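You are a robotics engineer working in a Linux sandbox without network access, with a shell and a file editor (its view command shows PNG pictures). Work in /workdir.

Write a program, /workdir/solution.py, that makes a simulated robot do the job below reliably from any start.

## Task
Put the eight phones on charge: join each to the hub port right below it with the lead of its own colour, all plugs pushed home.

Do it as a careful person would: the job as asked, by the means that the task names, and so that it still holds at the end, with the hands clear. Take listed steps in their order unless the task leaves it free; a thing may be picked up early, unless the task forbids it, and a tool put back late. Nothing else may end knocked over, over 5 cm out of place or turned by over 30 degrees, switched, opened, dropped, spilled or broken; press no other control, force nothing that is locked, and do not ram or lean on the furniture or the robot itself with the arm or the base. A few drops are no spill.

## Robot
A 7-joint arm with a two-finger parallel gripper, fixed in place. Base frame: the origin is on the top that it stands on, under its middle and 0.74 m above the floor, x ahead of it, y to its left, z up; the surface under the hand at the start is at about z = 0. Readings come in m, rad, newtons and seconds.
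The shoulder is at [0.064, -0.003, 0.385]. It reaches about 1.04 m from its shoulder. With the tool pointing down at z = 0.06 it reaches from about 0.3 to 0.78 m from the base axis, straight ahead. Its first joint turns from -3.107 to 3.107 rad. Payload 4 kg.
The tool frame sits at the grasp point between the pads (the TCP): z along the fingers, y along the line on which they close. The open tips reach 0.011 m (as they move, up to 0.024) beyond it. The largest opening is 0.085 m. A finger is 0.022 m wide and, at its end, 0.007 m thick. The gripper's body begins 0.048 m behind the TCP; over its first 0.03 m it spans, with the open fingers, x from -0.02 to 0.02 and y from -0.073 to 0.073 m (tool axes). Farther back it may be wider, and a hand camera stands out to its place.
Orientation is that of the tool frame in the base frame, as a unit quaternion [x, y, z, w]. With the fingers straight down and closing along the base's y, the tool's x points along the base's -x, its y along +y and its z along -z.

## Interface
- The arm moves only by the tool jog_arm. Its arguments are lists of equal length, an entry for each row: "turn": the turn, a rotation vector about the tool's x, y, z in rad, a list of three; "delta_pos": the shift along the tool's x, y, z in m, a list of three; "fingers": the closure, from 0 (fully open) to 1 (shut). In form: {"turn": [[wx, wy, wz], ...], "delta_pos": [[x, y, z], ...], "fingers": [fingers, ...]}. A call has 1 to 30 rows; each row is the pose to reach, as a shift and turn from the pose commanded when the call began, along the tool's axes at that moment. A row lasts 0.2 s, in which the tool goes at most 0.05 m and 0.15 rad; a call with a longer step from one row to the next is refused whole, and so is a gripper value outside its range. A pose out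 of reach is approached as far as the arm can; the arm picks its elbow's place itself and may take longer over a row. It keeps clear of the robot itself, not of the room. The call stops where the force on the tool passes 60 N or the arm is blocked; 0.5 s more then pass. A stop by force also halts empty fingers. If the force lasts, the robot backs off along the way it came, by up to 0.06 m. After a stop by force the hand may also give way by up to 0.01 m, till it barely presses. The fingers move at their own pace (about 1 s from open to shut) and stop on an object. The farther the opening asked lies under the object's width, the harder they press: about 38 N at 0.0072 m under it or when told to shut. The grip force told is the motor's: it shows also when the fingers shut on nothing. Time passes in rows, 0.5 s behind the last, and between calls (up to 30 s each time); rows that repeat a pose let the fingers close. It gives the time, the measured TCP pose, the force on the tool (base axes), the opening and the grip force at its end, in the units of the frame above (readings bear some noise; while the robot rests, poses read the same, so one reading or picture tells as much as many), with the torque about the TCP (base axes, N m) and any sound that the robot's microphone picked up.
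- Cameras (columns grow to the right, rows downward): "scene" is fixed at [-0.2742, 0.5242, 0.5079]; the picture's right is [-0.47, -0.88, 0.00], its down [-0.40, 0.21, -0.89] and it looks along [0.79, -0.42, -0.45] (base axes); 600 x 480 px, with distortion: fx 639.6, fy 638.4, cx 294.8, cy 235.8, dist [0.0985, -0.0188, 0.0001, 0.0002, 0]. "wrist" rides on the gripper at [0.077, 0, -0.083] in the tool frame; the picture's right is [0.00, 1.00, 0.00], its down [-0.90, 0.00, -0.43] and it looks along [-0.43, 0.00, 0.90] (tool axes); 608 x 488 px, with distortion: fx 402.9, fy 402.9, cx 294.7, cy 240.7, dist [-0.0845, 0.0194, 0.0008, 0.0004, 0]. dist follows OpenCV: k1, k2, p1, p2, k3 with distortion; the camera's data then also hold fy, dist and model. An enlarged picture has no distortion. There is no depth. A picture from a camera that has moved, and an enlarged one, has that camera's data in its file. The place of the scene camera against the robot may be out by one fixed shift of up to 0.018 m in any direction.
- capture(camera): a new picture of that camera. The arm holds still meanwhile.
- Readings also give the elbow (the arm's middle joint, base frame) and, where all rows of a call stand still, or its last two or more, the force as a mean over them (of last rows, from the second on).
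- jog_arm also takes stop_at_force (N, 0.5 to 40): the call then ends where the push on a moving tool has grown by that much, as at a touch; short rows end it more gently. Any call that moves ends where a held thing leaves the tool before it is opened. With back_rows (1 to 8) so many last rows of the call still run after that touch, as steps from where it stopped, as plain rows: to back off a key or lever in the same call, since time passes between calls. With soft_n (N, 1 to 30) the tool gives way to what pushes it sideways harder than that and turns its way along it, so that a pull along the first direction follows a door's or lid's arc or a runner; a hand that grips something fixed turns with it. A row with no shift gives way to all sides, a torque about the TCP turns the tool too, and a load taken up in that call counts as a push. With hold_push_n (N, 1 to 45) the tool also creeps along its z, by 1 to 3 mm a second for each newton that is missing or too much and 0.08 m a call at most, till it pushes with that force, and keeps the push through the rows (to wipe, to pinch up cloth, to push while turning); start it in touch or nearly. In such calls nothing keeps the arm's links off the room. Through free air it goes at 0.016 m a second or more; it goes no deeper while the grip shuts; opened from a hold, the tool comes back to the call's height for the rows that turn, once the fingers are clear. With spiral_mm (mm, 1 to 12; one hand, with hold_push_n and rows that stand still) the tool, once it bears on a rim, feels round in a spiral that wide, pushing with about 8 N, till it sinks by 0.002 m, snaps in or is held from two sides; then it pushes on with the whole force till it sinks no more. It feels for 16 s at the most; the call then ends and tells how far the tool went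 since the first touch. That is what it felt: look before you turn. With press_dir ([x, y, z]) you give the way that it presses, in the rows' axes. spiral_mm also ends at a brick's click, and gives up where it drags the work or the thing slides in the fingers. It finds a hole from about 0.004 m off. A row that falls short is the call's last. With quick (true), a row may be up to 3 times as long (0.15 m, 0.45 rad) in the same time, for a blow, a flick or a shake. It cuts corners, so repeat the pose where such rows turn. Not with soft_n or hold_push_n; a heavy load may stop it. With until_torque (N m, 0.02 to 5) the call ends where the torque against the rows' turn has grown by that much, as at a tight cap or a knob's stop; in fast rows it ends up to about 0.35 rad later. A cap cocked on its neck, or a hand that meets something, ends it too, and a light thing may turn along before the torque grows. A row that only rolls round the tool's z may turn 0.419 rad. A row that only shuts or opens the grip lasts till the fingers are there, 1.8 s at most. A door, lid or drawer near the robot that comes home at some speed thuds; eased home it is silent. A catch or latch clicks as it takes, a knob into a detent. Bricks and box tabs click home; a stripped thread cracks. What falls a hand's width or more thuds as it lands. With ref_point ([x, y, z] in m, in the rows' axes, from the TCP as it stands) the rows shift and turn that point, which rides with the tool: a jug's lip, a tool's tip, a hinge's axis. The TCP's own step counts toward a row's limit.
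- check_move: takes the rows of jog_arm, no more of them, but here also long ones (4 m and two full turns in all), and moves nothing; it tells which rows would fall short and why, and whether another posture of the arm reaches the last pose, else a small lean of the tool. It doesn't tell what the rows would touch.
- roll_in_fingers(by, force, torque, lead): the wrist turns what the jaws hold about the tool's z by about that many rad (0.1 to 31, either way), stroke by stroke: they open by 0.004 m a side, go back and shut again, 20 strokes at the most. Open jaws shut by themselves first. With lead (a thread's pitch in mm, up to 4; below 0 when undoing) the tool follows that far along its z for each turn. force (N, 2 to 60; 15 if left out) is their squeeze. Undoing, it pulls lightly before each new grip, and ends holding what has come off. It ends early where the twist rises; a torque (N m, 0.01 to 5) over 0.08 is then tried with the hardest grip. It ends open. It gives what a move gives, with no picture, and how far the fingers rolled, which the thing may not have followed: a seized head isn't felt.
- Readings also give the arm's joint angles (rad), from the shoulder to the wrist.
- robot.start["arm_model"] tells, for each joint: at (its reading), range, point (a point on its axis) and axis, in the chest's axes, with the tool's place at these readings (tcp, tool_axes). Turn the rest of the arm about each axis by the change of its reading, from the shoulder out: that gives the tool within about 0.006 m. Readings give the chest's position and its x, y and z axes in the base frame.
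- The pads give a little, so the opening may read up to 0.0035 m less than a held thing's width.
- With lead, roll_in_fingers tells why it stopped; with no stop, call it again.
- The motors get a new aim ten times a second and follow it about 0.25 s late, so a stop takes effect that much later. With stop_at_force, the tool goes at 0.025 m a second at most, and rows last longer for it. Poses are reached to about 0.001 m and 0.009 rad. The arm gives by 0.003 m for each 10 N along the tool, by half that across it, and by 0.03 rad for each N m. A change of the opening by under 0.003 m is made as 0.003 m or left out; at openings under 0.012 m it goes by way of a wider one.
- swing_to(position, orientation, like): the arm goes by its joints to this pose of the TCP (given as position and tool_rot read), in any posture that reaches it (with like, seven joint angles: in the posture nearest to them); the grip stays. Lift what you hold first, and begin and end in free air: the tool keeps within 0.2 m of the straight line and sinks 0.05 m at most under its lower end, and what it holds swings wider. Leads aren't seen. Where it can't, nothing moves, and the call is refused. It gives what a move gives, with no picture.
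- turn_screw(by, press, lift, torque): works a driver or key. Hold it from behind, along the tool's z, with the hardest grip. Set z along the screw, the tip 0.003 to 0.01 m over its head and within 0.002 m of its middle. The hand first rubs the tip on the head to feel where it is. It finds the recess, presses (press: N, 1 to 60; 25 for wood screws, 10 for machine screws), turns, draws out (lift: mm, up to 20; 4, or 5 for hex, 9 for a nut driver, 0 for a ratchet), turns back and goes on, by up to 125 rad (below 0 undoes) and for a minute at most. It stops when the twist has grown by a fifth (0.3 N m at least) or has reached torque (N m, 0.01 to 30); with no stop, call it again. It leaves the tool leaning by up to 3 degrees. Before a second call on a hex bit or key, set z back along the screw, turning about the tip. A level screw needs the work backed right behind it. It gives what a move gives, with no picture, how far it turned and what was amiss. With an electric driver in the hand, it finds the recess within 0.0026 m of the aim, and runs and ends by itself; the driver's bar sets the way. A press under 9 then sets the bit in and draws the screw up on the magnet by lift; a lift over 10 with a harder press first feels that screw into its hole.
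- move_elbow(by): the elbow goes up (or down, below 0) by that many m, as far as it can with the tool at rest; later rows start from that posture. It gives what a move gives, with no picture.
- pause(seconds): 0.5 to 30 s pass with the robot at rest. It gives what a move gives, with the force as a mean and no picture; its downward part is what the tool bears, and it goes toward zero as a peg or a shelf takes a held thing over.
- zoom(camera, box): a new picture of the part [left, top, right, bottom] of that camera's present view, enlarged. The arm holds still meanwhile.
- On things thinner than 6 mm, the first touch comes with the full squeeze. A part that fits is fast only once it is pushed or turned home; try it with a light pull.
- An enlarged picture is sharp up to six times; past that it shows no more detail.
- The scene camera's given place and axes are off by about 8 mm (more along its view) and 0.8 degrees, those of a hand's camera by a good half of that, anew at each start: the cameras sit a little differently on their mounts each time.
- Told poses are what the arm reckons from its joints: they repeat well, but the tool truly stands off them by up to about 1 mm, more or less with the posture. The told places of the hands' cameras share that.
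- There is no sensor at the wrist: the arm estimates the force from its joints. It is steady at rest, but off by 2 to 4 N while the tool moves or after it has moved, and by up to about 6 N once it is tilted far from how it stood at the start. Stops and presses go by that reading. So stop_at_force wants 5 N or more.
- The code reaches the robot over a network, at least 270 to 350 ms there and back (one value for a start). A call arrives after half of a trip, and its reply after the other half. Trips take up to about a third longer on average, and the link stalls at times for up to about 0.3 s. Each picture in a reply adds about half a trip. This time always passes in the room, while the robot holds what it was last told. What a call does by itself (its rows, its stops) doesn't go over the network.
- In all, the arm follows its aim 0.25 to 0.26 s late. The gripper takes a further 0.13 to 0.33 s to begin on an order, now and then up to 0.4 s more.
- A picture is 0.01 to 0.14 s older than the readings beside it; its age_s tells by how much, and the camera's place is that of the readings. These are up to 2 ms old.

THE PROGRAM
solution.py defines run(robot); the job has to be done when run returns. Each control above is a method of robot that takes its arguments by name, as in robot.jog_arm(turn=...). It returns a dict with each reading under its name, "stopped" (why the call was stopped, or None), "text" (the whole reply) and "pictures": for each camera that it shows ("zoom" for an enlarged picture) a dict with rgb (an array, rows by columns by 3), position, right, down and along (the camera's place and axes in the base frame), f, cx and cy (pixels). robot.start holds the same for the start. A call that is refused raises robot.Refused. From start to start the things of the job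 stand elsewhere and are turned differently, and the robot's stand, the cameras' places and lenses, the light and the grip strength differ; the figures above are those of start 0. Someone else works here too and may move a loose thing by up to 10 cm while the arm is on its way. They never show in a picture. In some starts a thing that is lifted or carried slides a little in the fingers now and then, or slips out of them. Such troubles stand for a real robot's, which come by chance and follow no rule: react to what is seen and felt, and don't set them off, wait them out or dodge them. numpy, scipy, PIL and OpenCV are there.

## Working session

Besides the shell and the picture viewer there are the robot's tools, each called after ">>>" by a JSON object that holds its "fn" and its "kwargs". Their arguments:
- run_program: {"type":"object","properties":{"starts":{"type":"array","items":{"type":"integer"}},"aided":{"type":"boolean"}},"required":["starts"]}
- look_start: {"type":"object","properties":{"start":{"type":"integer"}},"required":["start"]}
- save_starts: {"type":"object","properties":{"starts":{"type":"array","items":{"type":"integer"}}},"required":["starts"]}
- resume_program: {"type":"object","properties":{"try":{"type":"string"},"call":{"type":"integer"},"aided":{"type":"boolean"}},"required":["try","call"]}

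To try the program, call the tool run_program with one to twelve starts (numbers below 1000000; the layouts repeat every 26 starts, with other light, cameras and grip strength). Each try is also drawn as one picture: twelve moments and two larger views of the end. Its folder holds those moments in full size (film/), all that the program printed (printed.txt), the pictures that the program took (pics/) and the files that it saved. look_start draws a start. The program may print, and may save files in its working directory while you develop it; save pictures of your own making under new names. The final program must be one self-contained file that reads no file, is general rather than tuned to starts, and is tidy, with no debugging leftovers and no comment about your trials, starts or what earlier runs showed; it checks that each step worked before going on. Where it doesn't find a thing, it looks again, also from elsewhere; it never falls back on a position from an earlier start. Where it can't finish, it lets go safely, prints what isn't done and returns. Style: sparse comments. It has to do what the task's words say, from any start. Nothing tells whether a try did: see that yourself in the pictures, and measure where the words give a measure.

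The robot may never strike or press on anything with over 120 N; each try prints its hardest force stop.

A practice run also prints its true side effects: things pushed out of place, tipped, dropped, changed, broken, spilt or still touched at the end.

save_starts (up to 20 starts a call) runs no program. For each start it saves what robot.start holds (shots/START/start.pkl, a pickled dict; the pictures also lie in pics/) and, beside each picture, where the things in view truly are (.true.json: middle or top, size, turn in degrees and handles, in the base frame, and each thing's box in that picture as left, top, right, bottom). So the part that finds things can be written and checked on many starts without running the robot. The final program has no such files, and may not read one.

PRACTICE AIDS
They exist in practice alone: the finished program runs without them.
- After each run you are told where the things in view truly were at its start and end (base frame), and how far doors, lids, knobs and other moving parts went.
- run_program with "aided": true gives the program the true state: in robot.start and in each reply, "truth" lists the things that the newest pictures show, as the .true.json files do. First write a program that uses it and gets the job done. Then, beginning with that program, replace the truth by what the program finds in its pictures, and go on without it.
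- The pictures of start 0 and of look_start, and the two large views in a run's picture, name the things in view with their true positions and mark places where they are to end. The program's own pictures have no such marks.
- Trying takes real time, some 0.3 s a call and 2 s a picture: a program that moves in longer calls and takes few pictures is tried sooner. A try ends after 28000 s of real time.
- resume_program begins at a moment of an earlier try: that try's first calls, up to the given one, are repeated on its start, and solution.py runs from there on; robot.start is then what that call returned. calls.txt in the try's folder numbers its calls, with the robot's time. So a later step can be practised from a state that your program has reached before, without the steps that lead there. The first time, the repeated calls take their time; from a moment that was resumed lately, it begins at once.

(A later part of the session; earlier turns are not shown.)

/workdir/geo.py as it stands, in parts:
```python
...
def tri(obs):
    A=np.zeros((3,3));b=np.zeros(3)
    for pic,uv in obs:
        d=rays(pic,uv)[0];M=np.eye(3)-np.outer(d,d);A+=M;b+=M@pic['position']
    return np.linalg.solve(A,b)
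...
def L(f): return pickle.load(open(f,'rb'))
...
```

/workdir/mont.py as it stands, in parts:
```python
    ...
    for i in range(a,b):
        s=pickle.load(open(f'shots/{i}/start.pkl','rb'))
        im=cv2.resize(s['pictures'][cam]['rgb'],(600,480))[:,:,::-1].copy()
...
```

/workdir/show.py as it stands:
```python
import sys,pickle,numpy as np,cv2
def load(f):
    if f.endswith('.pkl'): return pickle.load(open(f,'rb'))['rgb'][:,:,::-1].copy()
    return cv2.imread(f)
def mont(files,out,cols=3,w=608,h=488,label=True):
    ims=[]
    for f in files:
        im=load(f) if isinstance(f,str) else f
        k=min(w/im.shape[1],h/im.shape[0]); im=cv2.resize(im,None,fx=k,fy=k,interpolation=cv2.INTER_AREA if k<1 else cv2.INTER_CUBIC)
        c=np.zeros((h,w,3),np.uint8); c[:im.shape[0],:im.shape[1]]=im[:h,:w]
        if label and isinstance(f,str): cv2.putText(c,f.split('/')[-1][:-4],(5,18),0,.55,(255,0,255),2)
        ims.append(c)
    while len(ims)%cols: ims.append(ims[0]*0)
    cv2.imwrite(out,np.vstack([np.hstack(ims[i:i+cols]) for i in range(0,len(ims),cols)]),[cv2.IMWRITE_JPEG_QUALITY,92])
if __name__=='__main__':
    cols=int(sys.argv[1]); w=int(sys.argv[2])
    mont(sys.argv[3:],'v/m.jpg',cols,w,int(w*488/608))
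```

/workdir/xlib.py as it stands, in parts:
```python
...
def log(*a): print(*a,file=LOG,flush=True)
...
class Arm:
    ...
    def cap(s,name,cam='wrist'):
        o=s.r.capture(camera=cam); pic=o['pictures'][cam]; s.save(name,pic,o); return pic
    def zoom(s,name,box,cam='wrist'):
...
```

>>> {"fn": "save_starts", "kwargs": {"starts": [78,79,80,85,86,93,94,95,98,102,104,105,106,111,112,119,120,121,124,128]}}

```text
shots/78: start.pkl, pics/000_scene.true.json, pics/000_wrist.true.json
shots/79: start.pkl, pics/000_scene.true.json, pics/000_wrist.true.json
shots/80: start.pkl, pics/000_scene.true.json, pics/000_wrist.true.json
shots/85: start.pkl, pics/000_scene.true.json, pics/000_wrist.true.json
shots/86: start.pkl, pics/000_scene.true.json, pics/000_wrist.true.json
shots/93: start.pkl, pics/000_scene.true.json, pics/000_wrist.true.json
shots/94: start.pkl, pics/000_scene.true.json, pics/000_wrist.true.json
shots/95: start.pkl, pics/000_scene.true.json, pics/000_wrist.true.json
shots/98: start.pkl, pics/000_scene.true.json, pics/000_wrist.true.json
shots/102: start.pkl, pics/000_scene.true.json, pics/000_wrist.true.json
shots/104: start.pkl, pics/000_scene.true.json, pics/000_wrist.true.json
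shots/105: start.pkl, pics/000_scene.true.json, pics/000_wrist.true.json
shots/106: start.pkl, pics/000_scene.true.json, pics/000_wrist.true.json
shots/111: start.pkl, pics/000_scene.true.json, pics/000_wrist.true.json
shots/112: start.pkl, pics/000_scene.true.json, pics/000_wrist.true.json
shots/119: start.pkl, pics/000_scene.true.json, pics/000_wrist.true.json
shots/120: start.pkl, pics/000_scene.true.json, pics/000_wrist.true.json
shots/121: start.pkl, pics/000_scene.true.json, pics/000_wrist.true.json
shots/124: start.pkl, pics/000_scene.true.json, pics/000_wrist.true.json
shots/128: start.pkl, pics/000_scene.true.json, pics/000_wrist.true.json
```

```bash
cd /workdir; python3 - <<'E'
from geo import *
import os
from show import mont
ids=sorted(int(d) for d in os.listdir('shots') if int(d)>25)
ims=[]
for i in ids:
    s=L(f'shots/{i}/start.pkl'); im=s['pictures']['wrist']['rgb'][:,:,::-1].copy(); cv2.putText(im,str(i),(10,50),0,1.6,(255,0,255),4); ims.append(im)
    p=s['pictures']['wrist']
    if p['f']!=402.9 or im.shape!=(488,608,3): print(i,p['f'],im.shape)
mont(ims,'v/m.jpg',8,240,192)
for i in [0,26,52,78,104,7,33,59]:
    s=L(f'shots/{i}/start.pkl'); import json
    t=json.load(open(f'shots/{i}/pics/000_scene.true.json'))['things'][1]
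    print(i,s['position'],t['centre'],t['yaw'],s['pictures']['scene']['position'])
E
```

```text
0 [0.3048, 0.4499, 0.2683] [0.287, 0.287, 0.004] -6.0 [-0.2742  0.5242  0.5079]
26 [0.535, 0.0954, 0.3655] [0.287, 0.287, 0.004] -6.0 [-0.2631  0.545   0.5131]
52 [0.273, 0.4694, 0.3001] [0.287, 0.287, 0.004] -6.0 [1.1956 0.2492 0.4385]
78 [0.2687, 0.3639, 0.2957] [0.287, 0.287, 0.004] -6.0 [1.1638 0.3696 0.5023]
104 [0.4683, -0.0521, 0.3501] [0.287, 0.287, 0.004] -6.0 [0.5013 0.2533 1.0263]
7 [0.4834, 0.2688, 0.3284] [0.348, 0.215, 0.004] -31.0 [0.5641 0.498  0.9608]
33 [0.1493, 0.4333, 0.2856] [0.348, 0.215, 0.004] -31.0 [1.2174 0.3833 0.4778]
59 [0.4519, 0.0856, 0.3661] [0.348, 0.215, 0.004] -31.0 [0.2462 0.2836 0.9742]
```

View /workdir/v/m.jpg

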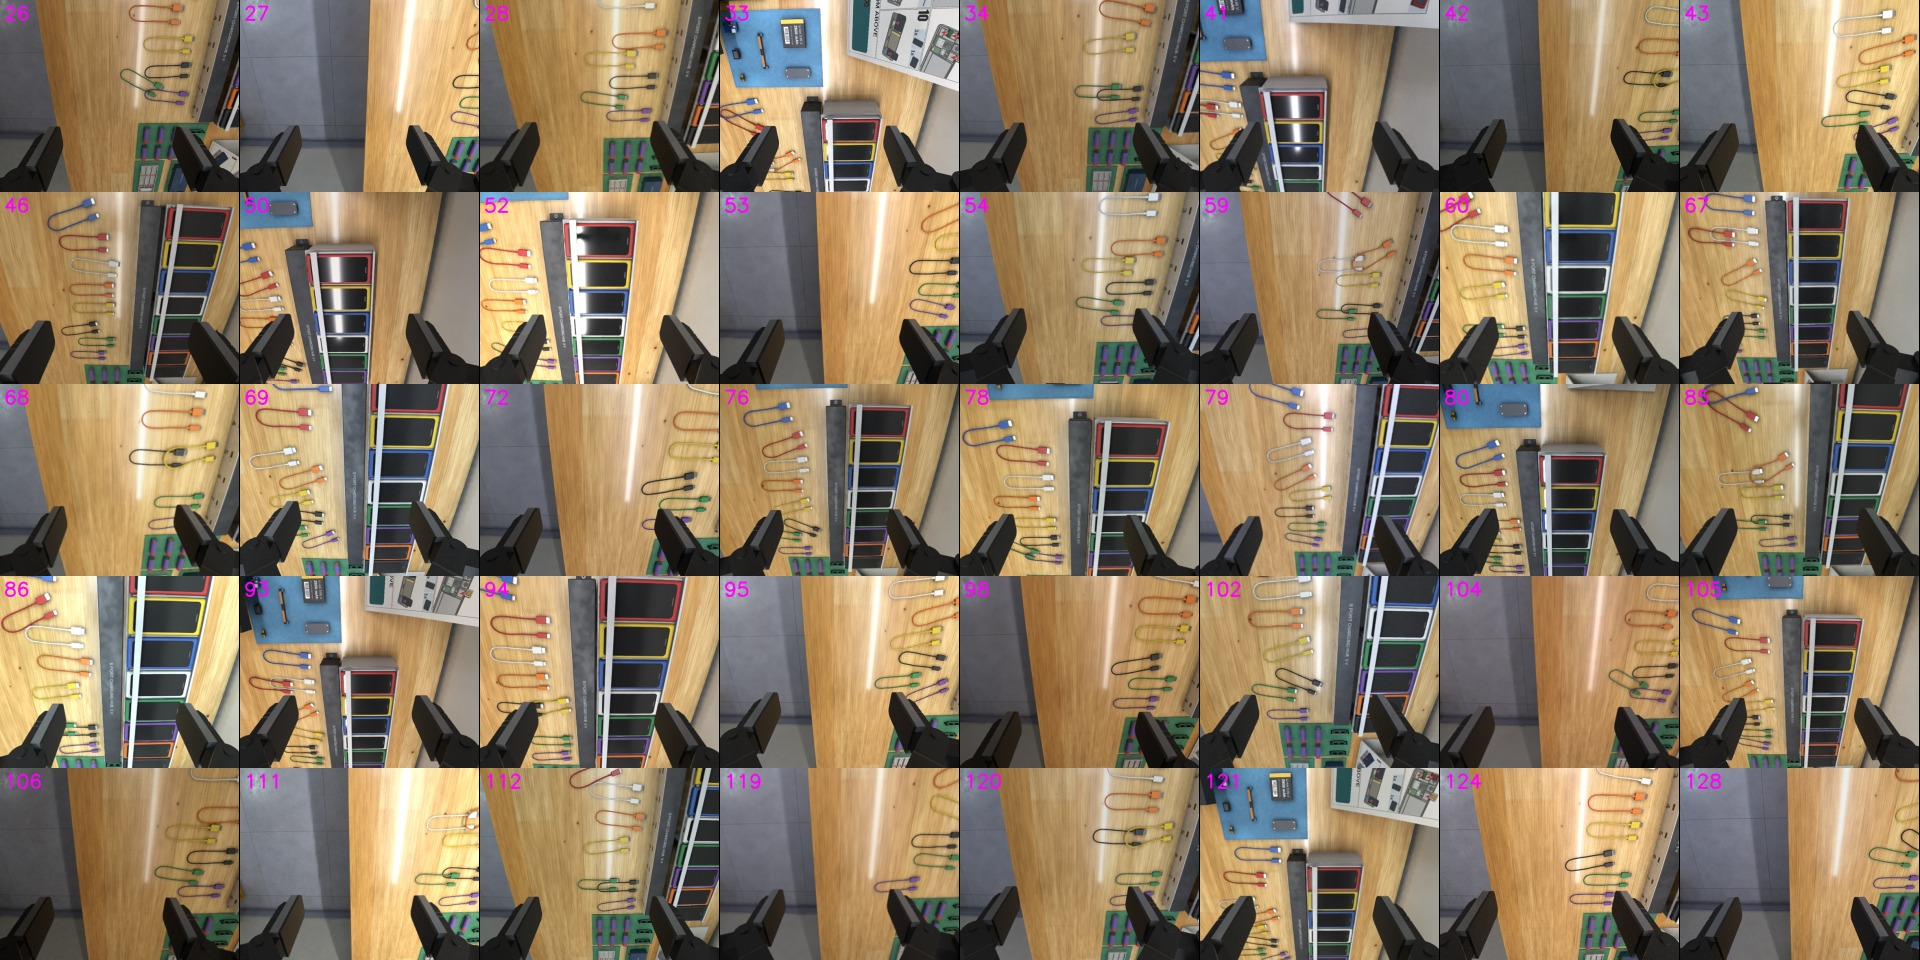

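```bash
cd /workdir; df -h . | tail -1; mkdir -p src; cat > src/a_base.py <<'E'
"""Join eight phones to the hub ports below them, each with the lead of its colour.

The bench frame has its origin on the table under the first hub port: x runs along the
hub, y into the ports, z up. The hand works with its camera behind the plug.
"""
import cv2
import numpy as np
from scipy import ndimage
from scipy.optimize import least_squares, linear_sum_assignment
from scipy.spatial.transform import Rotation

X, Y, Z = np.eye(3)

PORTS = 8
PITCH = 0.066
HUB_PORT = np.array([0.0, 0.0, 0.032])
PHONE_PORT = np.array([0.0, 0.054, 0.0788])
HUB_OPENING = (0.0133, 0.0057)
PHONE_OPENING = (0.0096, 0.0037)

OPENING = 0.0853
TIP_SHUT = 0.0238
TIP_OPEN = 0.011
FINGER_HALF = 0.011
FINGER_THICK = 0.0073
SHOULDER = np.array([0.06, 0.0, 0.385])
WRIST_TO_TCP = 0.3095
WRIST_REACH = (0.265, 0.726)


class Trouble(Exception):
    pass


def turn_z(angle):
    return Rotation.from_rotvec(angle * Z).as_matrix()


def wrap(angle):
    return (angle + np.pi) % (2 * np.pi) - np.pi


def tool_axes(yaw=0.0, tilt=0.0):
    """The tool behind a plug that points along y turned by yaw, leaning back by tilt."""
    z = np.array([0.0, np.sin(tilt), -np.cos(tilt)])
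    x = np.array([0.0, -np.cos(tilt), -np.sin(tilt)])
    return turn_z(yaw) @ np.column_stack([x, np.cross(z, x), z])


class Frame:
    def __init__(self, origin=(0.0, 0.0, 0.0), yaw=0.0):
        self.origin, self.yaw = np.array(origin, float), float(yaw)
        self.axes = turn_z(yaw)

    def out(self, points):
        return np.asarray(points) @ self.axes.T + self.origin

    def into(self, points):
        return (np.asarray(points) - self.origin) @ self.axes


class View:
    """A wrist picture, with its camera placed in a given frame and its mount corrected."""

    def __init__(self, picture, frame, mount_error):
        self.picture = picture
        self.rgb = picture['rgb']
        told = np.column_stack([picture[k] for k in ('right', 'down', 'along')])
        self.origin = frame.into(picture['position'] + told @ mount_error[:3])
        self.axes = frame.axes.T @ told @ Rotation.from_rotvec(mount_error[3:]).as_matrix()
        self.focal = np.array([picture['f'], picture.get('fy', picture['f'])])
        self.centre = np.array([picture['cx'], picture['cy']])
        self.dist = np.array(picture.get('dist', np.zeros(5)), float)

    def project(self, points):
        p = (np.asarray(points) - self.origin) @ self.axes
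        depth = np.maximum(p[..., 2], 1e-3)
        x, y = np.clip(p[..., 0] / depth, -1.3, 1.3), np.clip(p[..., 1] / depth, -1.3, 1.3)
        k1, k2, p1, p2, k3 = self.dist
        r = x * x + y * y
        gain = 1 + r * (k1 + r * (k2 + r * k3))
        xy = np.stack([x * gain + 2 * p1 * x * y + p2 * (r + 2 * x * x),
                       y * gain + p1 * (r + 2 * y * y) + 2 * p2 * x * y], -1)
        return xy * self.focal + self.centre

    def sample(self, points, image=None):
        image = self.rgb if image is None else image
        at = self.project(points).astype(np.float32)
        flat = at.reshape(-1, at.shape[-2], 2) if at.ndim > 1 else at[None, None]
        out = cv2.remap(image, flat, None, cv2.INTER_LINEAR, borderMode=cv2.BORDER_REPLICATE)
        return out.reshape(at.shape[:-1] + image.shape[2:]).astype(np.float32)

    def clear(self, points):
        """Which points fall in the picture and clear of the open fingers."""
        at = self.project(points)
        height, width = self.rgb.shape[:2]
        inside = (at > 3).all(-1) & (at[..., 0] < width - 4) & (at[..., 1] < height - 4)
        across, down = np.moveaxis((at - self.centre) / self.focal, -1, 0)
        tip_row, left, right = self.picture['fingers']
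        return inside & ((down < tip_row) | ((across > left) & (across < right)))


def grid(origin, along_columns, along_rows, columns, rows):
    return (np.asarray(origin) + np.arange(columns)[None, :, None] * along_columns
            + np.arange(rows)[:, None, None] * along_rows)


class Arm:
    """Moves in the working frame, and keeps track of the commanded pose."""

    def __init__(self, robot):
        self.robot = robot
        self.reading = robot.start
        self.frame = Frame()
        self.mount_error = np.zeros(6)
        self.calibrated = False
        self.closure = 0.0
        self.resync()

    @property
    def position(self):
        return self.frame.into(self.reading['position'])

    @property
    def axes(self):
        return self.frame.axes.T @ Rotation.from_quat(self.reading['tool_rot']).as_matrix()

    @property
    def force(self):
        return np.array(self.reading['force']) @ self.frame.axes

    @property
    def width(self):
        return self.reading['gripper_width']

    def use_frame(self, frame):
        self.frame = frame
        self.resync()

    def resync(self):
        self.aim, self.aim_axes, self.doubt = self.position, self.axes, 1.0

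    def stretch(self, position, axes):
        """How far the wrist would be outside its range of reach; at most 0 within it."""
        wrist = self.frame.out(np.asarray(position) - axes[:, 2] * WRIST_TO_TCP)
        distance = np.linalg.norm(wrist - SHOULDER)
        return max(WRIST_REACH[0] - distance, distance - WRIST_REACH[1])

    def follow(self, poses, step=0.04, turn_step=0.12, hold=0, **options):
        """Go through (position, axes) poses along straight lines; False if it was stopped."""
        rows = []
        position, axes = self.aim, self.aim_axes
        for goal, goal_axes in poses:
            shift = np.asarray(goal, float) - position
            turn = Rotation.from_matrix(goal_axes @ axes.T).as_rotvec()
            count = int(max(1, np.ceil(np.linalg.norm(shift) / step),
                            np.ceil(np.linalg.norm(turn) / turn_step)))
            rows += [(position + shift * t, Rotation.from_rotvec(turn * t).as_matrix() @ axes)
                     for t in np.arange(1, count + 1) / count]
            position, axes = rows[-1]
        rows += rows[-1:] * hold
        while rows:
            count = 1
            while count < min(len(rows), 30) and np.trace(rows[count][1] @ self.aim_axes.T) > -0.5:
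                count += 1
            if not self.jog(rows[:count], **options):
                return False
            rows = rows[count:]
        return True

    def jog(self, rows, loaded=False, **options):
        start, start_axes = self.aim, self.aim_axes
        self.reading = self.robot.jog_arm(
            turn=[Rotation.from_matrix(start_axes.T @ axes).as_rotvec().tolist() for _, axes in rows],
            delta_pos=[((position - start) @ start_axes).tolist() for position, _ in rows],
            fingers=[self.closure] * len(rows), **options)
        self.aim, self.aim_axes = rows[-1]
        if self.reading['stopped']:
            self.resync()
            return False
        if not loaded:
            self.doubt += 0.02 + (np.linalg.norm(self.aim - start) / 0.15) ** 2
            error = self.position - self.aim
            gain = 1.0 if np.linalg.norm(error) > 0.003 else self.doubt / (self.doubt + 1)
            self.doubt = max(self.doubt * (1 - gain), 0.1)
            self.aim = self.aim + gain * error
            lean = Rotation.from_matrix(self.axes @ self.aim_axes.T).as_rotvec()
            gain = 1.0 if np.linalg.norm(lean) > 0.03 else 0.3
            self.aim_axes = Rotation.from_rotvec(gain * lean).as_matrix() @ self.aim_axes
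        return True

    def move(self, position, axes=None, **options):
        return self.follow([(position, self.aim_axes if axes is None else axes)], **options)

    def set_opening(self, width):
        self.closure = float(np.clip(1 - width / OPENING, 0, 1))

    def swing(self, position, axes):
        """Take up the posture with the elbow high and the last joint wound to the working side."""
        goal = self.frame.out(position)
        goal_axes = self.frame.axes @ axes
        heading = np.arctan2(goal[1], goal[0] - SHOULDER[0])
        yaw = np.arctan2(goal_axes[0, 0], -goal_axes[1, 0])
        self.reading = self.robot.swing_to(
            position=goal.tolist(), orientation=Rotation.from_matrix(goal_axes).as_quat().tolist(),
            like=[heading, 0.5, 0.0, 1.5, 0.0, 1.1, float(max(yaw - heading - np.pi / 2, -2.9))])
        self.resync()

    def view(self, picture):
        return View(picture, self.frame, self.mount_error)

    def look(self):
        picture = dict(self.robot.capture(camera='wrist')['pictures']['wrist'])
        picture['tool'] = (self.frame.out(self.position), self.frame.axes @ self.axes)
        view = self.view(picture)
        tip = TIP_OPEN + (TIP_SHUT - TIP_OPEN) * np.sqrt(max(1 - self.width / OPENING, 0))
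        margin = 0.002 if self.calibrated else 0.012
        corners = np.array([[FINGER_HALF, 0, tip + margin],
                            [-FINGER_HALF, margin - self.width / 2, tip],
                            [-FINGER_HALF, self.width / 2 - margin, tip]])
        at = (view.project(self.position + corners @ self.axes.T) - view.centre) / view.focal
        picture['fingers'] = (at[0, 1], at[1, 0], at[2, 0])
        return view
E
cat > src/b_bench.py <<'E'


# Finding the rack, and calibrating the camera on its ports and on the fingers

def rack_pattern(points):
    """Brightness of the rack and hub from above (1 or -1; 0 where it is not known)."""
    x, y = points[..., 0], points[..., 1]
    along = np.abs(x - PITCH * (PORTS - 1) / 2) - PITCH * PORTS / 2
    off_phone = np.abs((x + PITCH / 2) % PITCH - PITCH / 2)
    pattern = np.where((along < 0.025) & (y > -0.035) & (y < 0.21), 1.0, 0.0)
    pattern[(along < 0.004) & (y > -0.022) & (y < 0.19)] = 0
    pattern[(along < 0) & (y > -0.004) & (y < 0.04)] = -1
    pattern[(along < 0) & (y > 0.068) & (y < 0.186)] = 1
    pattern[(along < 0) & (y > 0.081) & (y < 0.175) & (off_phone < 0.025)] = -1
    return pattern


def find_rack(view):
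    """Match the rack's pattern in a picture from above. Returns a score and a frame."""
    res, half = 0.005, 64
    ahead = view.axes[:, 2] * (view.origin[2] - 0.085) / -view.axes[2, 2]
    corner = np.append((view.origin + ahead)[:2] - 130 * res, 0.085)
    points = grid(corner, res * X, res * Y, 260, 260)
    value = cv2.GaussianBlur(view.rgb, (0, 0), 1.2).max(2)
    seen = view.clear(points).astype(np.float32)
    image = np.sqrt(view.sample(points, value)) * seen
    middle = np.array([PITCH * (PORTS - 1) / 2, 0.09, 0.0])
    offsets = grid([-half * res, -half * res, 0], res * X, res * Y, 2 * half + 1, 2 * half + 1)

    def total(a, b):
        return cv2.filter2D(a, -1, b, borderType=cv2.BORDER_CONSTANT)

    def match(yaw):
        pattern = rack_pattern(offsets @ turn_z(yaw) + middle).astype(np.float32)
        known = np.abs(pattern)
        count = total(seen, known) + 1
        mean_image, mean_pattern = total(image, known) / count, total(seen, pattern) / count
        spread = (total(image ** 2, known) / count - mean_image ** 2) * (1 - mean_pattern ** 2)
        score = (total(image, pattern) / count - mean_image * mean_pattern)
        score = score / np.sqrt(np.maximum(spread, 0.5)) * np.minimum(count / known.sum() / 0.8, 1)
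        row, column = np.unravel_index(score.argmax(), score.shape)
        return float(score.max()), yaw, points[row, column] * [1, 1, 0]

    best = max((match(yaw) for yaw in np.radians(np.arange(-180, 180, 4))), key=lambda m: m[0])
    score, yaw, centre = max((match(best[1] + d) for d in np.radians(np.arange(-3, 4))),
                             key=lambda m: m[0])
    return score, Frame(centre - turn_z(yaw) @ middle, yaw)


def find_port(view, centre, opening, radius):
    """The dark opening of a port near its expected centre: (pixel, score), or None."""
    res = 0.00025
    half = np.round(np.array(opening) / 2 / res).astype(int)
    rim = (6, 4) if opening == HUB_OPENING else (3, 3)
    template = np.ones(2 * (half + rim)[::-1] + 1, np.float32)
    template[rim[1]:-rim[1], rim[0]:-rim[0]] = 0
    reach = half + rim + int(radius / res)
    points = grid(centre - res * (reach[0] * X + reach[1] * Z), res * X, res * Z, *(2 * reach + 1))
    sight = centre - view.origin
    if sight[1] < 0.35 * np.linalg.norm(sight) or not view.clear(points[::reach[1], ::reach[0]]).all():
        return None
    patch = view.sample(points).mean(2)
    score = cv2.matchTemplate(patch, cv2.GaussianBlur(template, (0, 0), 1.5), cv2.TM_CCOEFF_NORMED)
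    row, column = np.unravel_index(score.argmax(), score.shape)
    if not (0 < row < score.shape[0] - 1 and 0 < column < score.shape[1] - 1):
        return None
    shift = [peak(score[row], column), peak(score[:, column], row)] - (np.array(score.shape) - 1) / 2
    return view.project(centre + res * (shift[0] * X + shift[1] * Z)), float(score.max())


def peak(values, index):
    before, at, after = values[index - 1:index + 2]
    return index + np.clip(0.5 * (before - after) / min(before - 2 * at + after, -1e-9), -0.5, 0.5)


def finger_edges():
    """Points on the open fingers' outline in the tool frame, and their outward directions."""
    points, outward = [], []
    outer = OPENING / 2 + FINGER_THICK
    for side in (-1, 1):
        for t in np.linspace(0, 1, 8):
            points.append([FINGER_HALF, side * (outer - 0.001 - 0.003 * t), TIP_OPEN])
            outward.append(Z)
            points.append([FINGER_HALF, side * outer, TIP_OPEN - 0.001 - 0.006 * t])
            outward.append(side * Y)
    return np.array(points), np.array(outward)


def outline_normals(view, points, outward):
    """Unit normals in the picture of edges that run along the fingers or across their ends."""
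    along = np.where(np.abs(outward[:, 2:]) > 0.5, Y, Z)
    origin, axes = view.picture['tool']
    at, on, out = (view.project(origin + (points + 1e-4 * d) @ axes.T) for d in (0, along, outward))
    normal = (on - at) @ np.array([[0.0, 1.0], [-1.0, 0.0]])
    normal *= np.sign(((out - at) * normal).sum(1))[:, None] / np.linalg.norm(normal, axis=1)[:, None]
    return at, normal


def find_fingers(pictures):
    """Pixels and normals of the fingers' outline, from pictures with various backgrounds."""
    image = np.max([p['rgb'].max(2) for p in pictures], 0).astype(np.float32)
    points, outward = finger_edges()
    at, normal = outline_normals(View(pictures[0], Frame(), np.zeros(6)), points, outward)
    level = np.log(cv2.GaussianBlur(image, (0, 0), 1.0) + 20)

    def read(source, where):
        return ndimage.map_coordinates(source, np.moveaxis(where[..., ::-1], -1, 0), order=1, mode='nearest')

    shifts = np.stack(np.meshgrid(np.arange(-60, 61.0), np.arange(-60, 61.0)), -1).reshape(-1, 1, 2)
    found = np.zeros_like(at)
    for side in (points[:, 1] < 0, points[:, 1] > 0):
        guess = at[side] + shifts
        step = read(level, guess + 2.5 * normal[side]) - read(level, guess - 2.5 * normal[side])
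        ends = outward[side, 2] > 0.5
        found[side] = guess[np.minimum(step[:, ends].mean(1), step[:, ~ends].mean(1)).argmax()]
    steps = np.arange(-4, 4.1, 0.25)
    profile = read(image, found[:, None] + steps[:, None] * normal[:, None])
    slope = ndimage.gaussian_filter1d(profile, 3, order=1, mode='nearest')
    offset = [steps[0] + 0.25 * peak(s, 1 + s[1:-1].argmax()) for s in slope]
    return found + np.array(offset)[:, None] * normal, normal


def port_places(frame_shift):
    row = np.arange(PORTS)[:, None] * PITCH * X
    return np.vstack([HUB_PORT + row, PHONE_PORT + row + frame_shift])


def calibrate(pictures, frame):
    """Fit the camera's mount and the bench frame. Returns both, and the phones' ports."""
    points, _ = finger_edges()
    outline, normal = find_fingers(pictures)

    def finger_misfit(state):
        misfit = []
        for picture in pictures:
            origin, axes = picture['tool']
            at = View(picture, Frame(), state[:6]).project(origin + points @ axes.T)
            misfit.append(((at - outline) * normal).sum(1))
        return np.mean(misfit, 0)

    def misfit(state, sightings):
        bench = Frame(state[6:9], state[9])
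        places = port_places(state[10:13])
        ports = [(View(pictures[i], bench, state[:6]).project(places[list(seen)])
                  - np.array(list(seen.values()))).ravel() for i, seen in sightings.items()]
        return np.concatenate(ports + [finger_misfit(state), (state - prior) / spread])

    prior = np.r_[np.zeros(6), frame.origin, frame.yaw, np.zeros(3)]
    spread = np.array([0.02] * 3 + [0.02] * 3 + [0.05, 0.05, 0.005, 0.2] + [0.003] * 3)
    state = least_squares(misfit, prior, args=({},), loss='soft_l1', x_scale=spread).x
    for radius, count in ((0.014, PORTS), (0.004, 2 * PORTS), (0.002, 2 * PORTS)):
        places = port_places(state[10:13])
        sightings = {}
        for i, picture in enumerate(pictures):
            view = View(picture, Frame(state[6:9], state[9]), state[:6])
            for k in range(count):
                port = find_port(view, places[k], HUB_OPENING if k < PORTS else PHONE_OPENING, radius)
                if port and port[1] > 0.65:
                    sightings.setdefault(i, {})[k] = port[0]
        if not sightings:
            return None
        state = least_squares(misfit, state, args=(sightings,), loss='cauchy', f_scale=0.7,
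                              x_scale=spread).x
    bench = Frame(state[6:9], state[9])
    places = port_places(state[10:13])
    sideways = [[] for _ in places]
    for i, seen in sightings.items():
        view = View(pictures[i], bench, state[:6])
        for k, pixel in seen.items():
            at = view.project(places[k])
            if np.linalg.norm(pixel - at) < (1.5 if k < PORTS else 4):
                step = view.project(places[k] + 0.001 * X) - at
                sideways[k].append(0.001 * (pixel - at) @ step / (step @ step))
    note('calib', state, [len(s) for s in sideways], np.array([np.median(s or [0]) for s in sideways]) * 1000, np.abs(finger_misfit(state)).mean(), np.median(np.abs(misfit(state, sightings))))
    if not all(sideways[:PORTS]):
        return None
    places[PORTS:, 0] += [np.median(s) if len(s) > 1 else 0.0 for s in sideways[PORTS:]]
    return state[:6], bench, places[PORTS:]


def viewing_pose(arm, position, yaw, tilt):
    """The nearest pose within reach, found by drawing the wrist toward or from the shoulder."""
    position, axes = np.array(position, float), tool_axes(yaw, tilt)
    for _ in range(40):
        if arm.stretch(position, axes) < -0.005:
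            break
        away = (position - axes[:, 2] * WRIST_TO_TCP - arm.frame.into(SHOULDER)) * [1, 1, 0]
        distance = np.linalg.norm(away)
        position += away / distance * (0.008 if distance < 0.4 else -0.008)
    return position, axes


def survey(arm):
    """Find the bench and calibrate; leaves the arm in the bench frame."""
    for heading in (0.35, -0.45, 1.0, -1.1, 0.0):
        arm.use_frame(Frame())
        arm.set_opening(OPENING)
        arm.swing(turn_z(heading) @ [0.48, 0.0, 0.42], tool_axes(heading - 0.35, 0.0))
        score, frame = find_rack(arm.look())
        note('rack', score, frame.origin, frame.yaw)
        if score < 0.4:
            continue
        arm.use_frame(frame)
        arm.move(*viewing_pose(arm, [0.23, 0.02, 0.42], 0.0, -0.15))
        above = arm.look()
        score, better = find_rack(above)
        note('rack', score, better.origin, better.yaw)
        if score < 0.45:
            continue
        arm.use_frame(Frame(frame.out(better.origin), frame.yaw + better.yaw))
        pictures = []
        for x, y, z, yaw, tilt in ((0.04, -0.04, 0.16, 0.0, 0.3), (0.07, 0.02, 0.15, 0.0, 0.35),
                                   (0.18, -0.03, 0.14, 0.45, 0.3), (0.2, 0.02, 0.15, 0.0, 0.4),
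                                   (0.3, -0.03, 0.14, -0.45, 0.3), (0.33, 0.02, 0.15, 0.0, 0.45),
                                   (0.44, 0.01, 0.15, 0.0, 0.5), (0.42, -0.07, 0.12, 0.0, 0.45),
                                   (0.25, -0.2, 0.22, 0.0, 0.1), (0.15, -0.25, 0.25, 0.0, -0.1)):
            arm.move(*viewing_pose(arm, [x, y, z], yaw, tilt))
            pictures.append(arm.look().picture)
        result = calibrate(pictures, arm.frame)
        if result:
            arm.mount_error, bench, phone_ports = result
            arm.calibrated = True
            arm.use_frame(bench)
            return phone_ports, pictures, above.picture
        arm.move(arm.aim * [1, 1, 0] + 0.35 * Z)
    raise Trouble('the rack and its hub were not found')
E
cat > src/dev.py <<'E'


import pickle, time, traceback
np.set_printoptions(precision=4, suppress=True, linewidth=200)
_LOG = []
def note(*a):
    if not _LOG: _LOG.append(open('log.txt', 'w'))
    print('[%d|%d]' % (Spy.calls, Spy.pics), *[('%.4f' % x if isinstance(x, (float, np.floating)) else x) for x in a], file=_LOG[0], flush=True)
class Spy:
    calls = 0; pics = 0; truth = None
    def __init__(s, robot): s._r = robot; s.start = robot.start; s.Refused = robot.Refused
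    def __getattr__(s, name):
        def call(**kw):
            o = getattr(s._r, name)(**kw); Spy.calls += 1
            if o.get('truth'): Spy.truth = o['truth']
            if o.get('stopped') or 'heard' in o['text']: note('  !', name, o.get('stopped'), [l for l in o['text'].split('\n') if 'heard' in l])
            return o
        return call
def keep(arm, view, tag=''):
    Spy.pics += 1
    p = dict(view.picture); p['png'] = cv2.imencode('.jpg', p.pop('rgb')[:, :, ::-1], [cv2.IMWRITE_JPEG_QUALITY, 97, cv2.IMWRITE_JPEG_SAMPLING_FACTOR, cv2.IMWRITE_JPEG_SAMPLING_FACTOR_444])[1]
    p.update(frame=(arm.frame.origin, arm.frame.yaw), mount=arm.mount_error, truth=Spy.truth, width=arm.width)
    pickle.dump(p, open('p%03d.pkl' % Spy.pics, 'wb')); return view
_look = Arm.look
Arm.look = lambda s: keep(s, _look(s))
E
cat > dv.py <<'E'
import pickle,glob,sys,numpy as np,cv2,time
from show import mont
np.set_printoptions(precision=4,suppress=True,linewidth=200)
for f in sorted(glob.glob('/workdir/src/[a-z]_*.py')): exec(compile(open(f).read(),f,'exec'))
def note(*a): print(*a)
def P(f):
    p=pickle.load(open(f,'rb'))
    if 'png' in p: p['rgb']=cv2.imdecode(p.pop('png'),1)[:,:,::-1].copy()
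    return p
def V(f):
    p=P(f); return View(p,Frame(*p['frame']),p['mount'])
def bgr(im): return np.clip(im,0,255).astype(np.uint8)[:,:,::-1].copy()
E
cat > t1.py <<'E'
from dv import *
import os
for i in sorted(int(d) for d in os.listdir('shots'))[:34]:
    s=P(f'shots/{i}/start.pkl'); p=s['pictures']['wrist']; p['fingers']=(0.1,-0.25,0.25)
    t=time.time(); sc,f=find_rack(View(p,Frame(),np.zeros(6))); print(i,'%.2f'%sc,f.origin[:2],'%.0f'%np.degrees(f.yaw),end=' | ')
print(time.time()-t)
E
python3 t1.py
```

```text
/dev/vda        252G  1.7G   80G   3% /
0 0.52 [0.2477 0.3451] 0 | 1 0.59 [0.1726 0.3373] 0 | 2 0.53 [0.1843 0.3417] 0 | 3 0.50 [ 0.4309 -0.3198] 0 | 4 0.57 [0.1821 0.3488] 0 | 5 0.29 [ 0.4463 -0.1764] 6 | 6 0.25 [ 0.388  -0.2312] -1 | 7 0.41 [0.2851 0.3537] 0 | 8 0.55 [0.2508 0.299 ] 0 | 9 0.27 [ 0.4499 -0.1448] 8 | 10 0.26 [ 0.8523 -0.4707] 134 | 11 0.42 [ 0.4914 -0.2678] 0 | 12 0.43 [ 0.4464 -0.2886] 0 | 13 0.33 [0.8643 0.4951] -180 | 14 0.44 [0.1798 0.3739] 0 | 15 0.59 [0.2466 0.3517] -1 | 16 0.61 [0.2893 0.3521] 0 | 17 0.52 [0.2922 0.34  ] 0 | 18 0.28 [0.9109 0.1817] 139 | 19 0.49 [0.2231 0.3557] 0 | 20 0.43 [0.2308 0.3525] 0 | 21 0.60 [0.24   0.3653] 0 | 22 0.31 [ 0.3891 -0.2059] -1 | 23 0.35 [ 0.4506 -0.2673] 0 | 24 0.52 [0.2418 0.3534] 0 | 25 0.48 [0.3574 0.3482] 0 | 26 0.30 [0.9804 0.3006] 169 | 27 0.48 [ 0.4699 -0.2932] 0 | 28 0.30 [ 0.4186 -0.0837] -9 | 33 0.43 [0.102  0.3489] 0 | 34 0.32 [0.9573 0.2755] 172 | 41 0.35 [0.1768 0.3528] -1 | 42 0.47 [ 0.4691 -0.2711] 0 | 43 0.30 [ 0.4579 -0.2545] 0 | 1.5933828353881836
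```

```bash
cd /workdir; ls; cat src/a_base.py
```

```text
cal0.pkl
cal0.py
dv.py
e1.py
geo.py
mont.py
pics
runs
shots
show.py
solution.py
src
start0
t1.py
v
xlib.py
"""Join eight phones to the hub ports below them, each with the lead of its colour.

The bench frame has its origin on the table under the first hub port: x runs along the
hub, y into the ports, z up. The hand works with its camera behind the plug.
"""
import cv2
import numpy as np
from scipy import ndimage
from scipy.optimize import least_squares, linear_sum_assignment
from scipy.spatial.transform import Rotation

X, Y, Z = np.eye(3)

PORTS = 8
PITCH = 0.066
HUB_PORT = np.array([0.0, 0.0, 0.032])
PHONE_PORT = np.array([0.0, 0.054, 0.0788])
HUB_OPENING = (0.0133, 0.0057)
PHONE_OPENING = (0.0096, 0.0037)

OPENING = 0.0853
TIP_SHUT = 0.0238
TIP_OPEN = 0.011
FINGER_HALF = 0.011
FINGER_THICK = 0.0073
SHOULDER = np.array([0.06, 0.0, 0.385])
WRIST_TO_TCP = 0.3095
WRIST_REACH = (0.265, 0.726)


class Trouble(Exception):
    pass


def turn_z(angle):
    return Rotation.from_rotvec(angle * Z).as_matrix()


def wrap(angle):
    return (angle + np.pi) % (2 * np.pi) - np.pi


def tool_axes(yaw=0.0, tilt=0.0):
    """The tool behind a plug that points along y turned by yaw, leaning back by tilt."""
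    z = np.array([0.0, np.sin(tilt), -np.cos(tilt)])
    x = np.array([0.0, -np.cos(tilt), -np.sin(tilt)])
    return turn_z(yaw) @ np.column_stack([x, np.cross(z, x), z])


class Frame:
    def __init__(self, origin=(0.0, 0.0, 0.0), yaw=0.0):
        self.origin, self.yaw = np.array(origin, float), float(yaw)
        self.axes = turn_z(yaw)

    def out(self, points):
        return np.asarray(points) @ self.axes.T + self.origin

    def into(self, points):
        return (np.asarray(points) - self.origin) @ self.axes


class View:
    """A wrist picture, with its camera placed in a given frame and its mount corrected."""

    def __init__(self, picture, frame, mount_error):
        self.picture = picture
        self.rgb = picture['rgb']
        told = np.column_stack([picture[k] for k in ('right', 'down', 'along')])
        self.origin = frame.into(picture['position'] + told @ mount_error[:3])
        self.axes = frame.axes.T @ told @ Rotation.from_rotvec(mount_error[3:]).as_matrix()
        self.focal = np.array([picture['f'], picture.get('fy', picture['f'])])
        self.centre = np.array([picture['cx'], picture['cy']])
        self.dist = np.array(picture.get('dist', np.zeros(5)), float)

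    def project(self, points):
        p = (np.asarray(points) - self.origin) @ self.axes
        depth = np.maximum(p[..., 2], 1e-3)
        x, y = np.clip(p[..., 0] / depth, -1.3, 1.3), np.clip(p[..., 1] / depth, -1.3, 1.3)
        k1, k2, p1, p2, k3 = self.dist
        r = x * x + y * y
        gain = 1 + r * (k1 + r * (k2 + r * k3))
        xy = np.stack([x * gain + 2 * p1 * x * y + p2 * (r + 2 * x * x),
                       y * gain + p1 * (r + 2 * y * y) + 2 * p2 * x * y], -1)
        return xy * self.focal + self.centre

    def sample(self, points, image=None):
        image = self.rgb if image is None else image
        at = self.project(points).astype(np.float32)
        flat = at.reshape(-1, at.shape[-2], 2) if at.ndim > 1 else at[None, None]
        out = cv2.remap(image, flat, None, cv2.INTER_LINEAR, borderMode=cv2.BORDER_REPLICATE)
        return out.reshape(at.shape[:-1] + image.shape[2:]).astype(np.float32)

    def clear(self, points):
        """Which points fall in the picture and clear of the open fingers."""
        at = self.project(points)
        height, width = self.rgb.shape[:2]
        inside = (at > 3).all(-1) & (at[..., 0] < width - 4) & (at[..., 1] < height - 4)
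        across, down = np.moveaxis((at - self.centre) / self.focal, -1, 0)
        tip_row, left, right = self.picture['fingers']
        return inside & ((down < tip_row) | ((across > left) & (across < right)))


def grid(origin, along_columns, along_rows, columns, rows):
    return (np.asarray(origin) + np.arange(columns)[None, :, None] * along_columns
            + np.arange(rows)[:, None, None] * along_rows)


class Arm:
    """Moves in the working frame, and keeps track of the commanded pose."""

    def __init__(self, robot):
        self.robot = robot
        self.reading = robot.start
        self.frame = Frame()
        self.mount_error = np.zeros(6)
        self.calibrated = False
        self.closure = 0.0
        self.resync()

    @property
    def position(self):
        return self.frame.into(self.reading['position'])

    @property
    def axes(self):
        return self.frame.axes.T @ Rotation.from_quat(self.reading['tool_rot']).as_matrix()

    @property
    def force(self):
        return np.array(self.reading['force']) @ self.frame.axes

    @property
    def width(self):
        return self.reading['gripper_width']

    def use_frame(self, frame):
        self.frame = frame
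        self.resync()

    def resync(self):
        self.aim, self.aim_axes, self.doubt = self.position, self.axes, 1.0

    def stretch(self, position, axes):
        """How far the wrist would be outside its range of reach; at most 0 within it."""
        wrist = self.frame.out(np.asarray(position) - axes[:, 2] * WRIST_TO_TCP)
        distance = np.linalg.norm(wrist - SHOULDER)
        return max(WRIST_REACH[0] - distance, distance - WRIST_REACH[1])

    def follow(self, poses, step=0.04, turn_step=0.12, hold=0, **options):
        """Go through (position, axes) poses along straight lines; False if it was stopped."""
        rows = []
        position, axes = self.aim, self.aim_axes
        for goal, goal_axes in poses:
            shift = np.asarray(goal, float) - position
            turn = Rotation.from_matrix(goal_axes @ axes.T).as_rotvec()
            count = int(max(1, np.ceil(np.linalg.norm(shift) / step),
                            np.ceil(np.linalg.norm(turn) / turn_step)))
            rows += [(position + shift * t, Rotation.from_rotvec(turn * t).as_matrix() @ axes)
                     for t in np.arange(1, count + 1) / count]
            position, axes = rows[-1]
        rows += rows[-1:] * hold
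        while rows:
            count = 1
            while count < min(len(rows), 30) and np.trace(rows[count][1] @ self.aim_axes.T) > -0.5:
                count += 1
            if not self.jog(rows[:count], **options):
                return False
            rows = rows[count:]
        return True

    def jog(self, rows, loaded=False, **options):
        start, start_axes = self.aim, self.aim_axes
        self.reading = self.robot.jog_arm(
            turn=[Rotation.from_matrix(start_axes.T @ axes).as_rotvec().tolist() for _, axes in rows],
            delta_pos=[((position - start) @ start_axes).tolist() for position, _ in rows],
            fingers=[self.closure] * len(rows), **options)
        self.aim, self.aim_axes = rows[-1]
        if self.reading['stopped']:
            self.resync()
            return False
        if not loaded:
            self.doubt += 0.02 + (np.linalg.norm(self.aim - start) / 0.15) ** 2
            error = self.position - self.aim
            gain = 1.0 if np.linalg.norm(error) > 0.003 else self.doubt / (self.doubt + 1)
            self.doubt = max(self.doubt * (1 - gain), 0.1)
            self.aim = self.aim + gain * error
            lean = Rotation.from_matrix(self.axes @ self.aim_axes.T).as_rotvec()
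            gain = 1.0 if np.linalg.norm(lean) > 0.03 else 0.3
            self.aim_axes = Rotation.from_rotvec(gain * lean).as_matrix() @ self.aim_axes
        return True

    def move(self, position, axes=None, **options):
        return self.follow([(position, self.aim_axes if axes is None else axes)], **options)

    def set_opening(self, width):
        self.closure = float(np.clip(1 - width / OPENING, 0, 1))

    def swing(self, position, axes):
        """Take up the posture with the elbow high and the last joint wound to the working side."""
        goal = self.frame.out(position)
        goal_axes = self.frame.axes @ axes
        heading = np.arctan2(goal[1], goal[0] - SHOULDER[0])
        yaw = np.arctan2(goal_axes[0, 0], -goal_axes[1, 0])
        self.reading = self.robot.swing_to(
            position=goal.tolist(), orientation=Rotation.from_matrix(goal_axes).as_quat().tolist(),
            like=[heading, 0.5, 0.0, 1.5, 0.0, 1.1, float(max(yaw - heading - np.pi / 2, -2.9))])
        self.resync()

    def view(self, picture):
        return View(picture, self.frame, self.mount_error)

    def look(self):
        picture = dict(self.robot.capture(camera='wrist')['pictures']['wrist'])
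        picture['tool'] = (self.frame.out(self.position), self.frame.axes @ self.axes)
        view = self.view(picture)
        tip = TIP_OPEN + (TIP_SHUT - TIP_OPEN) * np.sqrt(max(1 - self.width / OPENING, 0))
        margin = 0.002 if self.calibrated else 0.012
        corners = np.array([[FINGER_HALF, 0, tip + margin],
                            [-FINGER_HALF, margin - self.width / 2, tip],
                            [-FINGER_HALF, self.width / 2 - margin, tip]])
        at = (view.project(self.position + corners @ self.axes.T) - view.centre) / view.focal
        picture['fingers'] = (at[0, 1], at[1, 0], at[2, 0])
        return view
```

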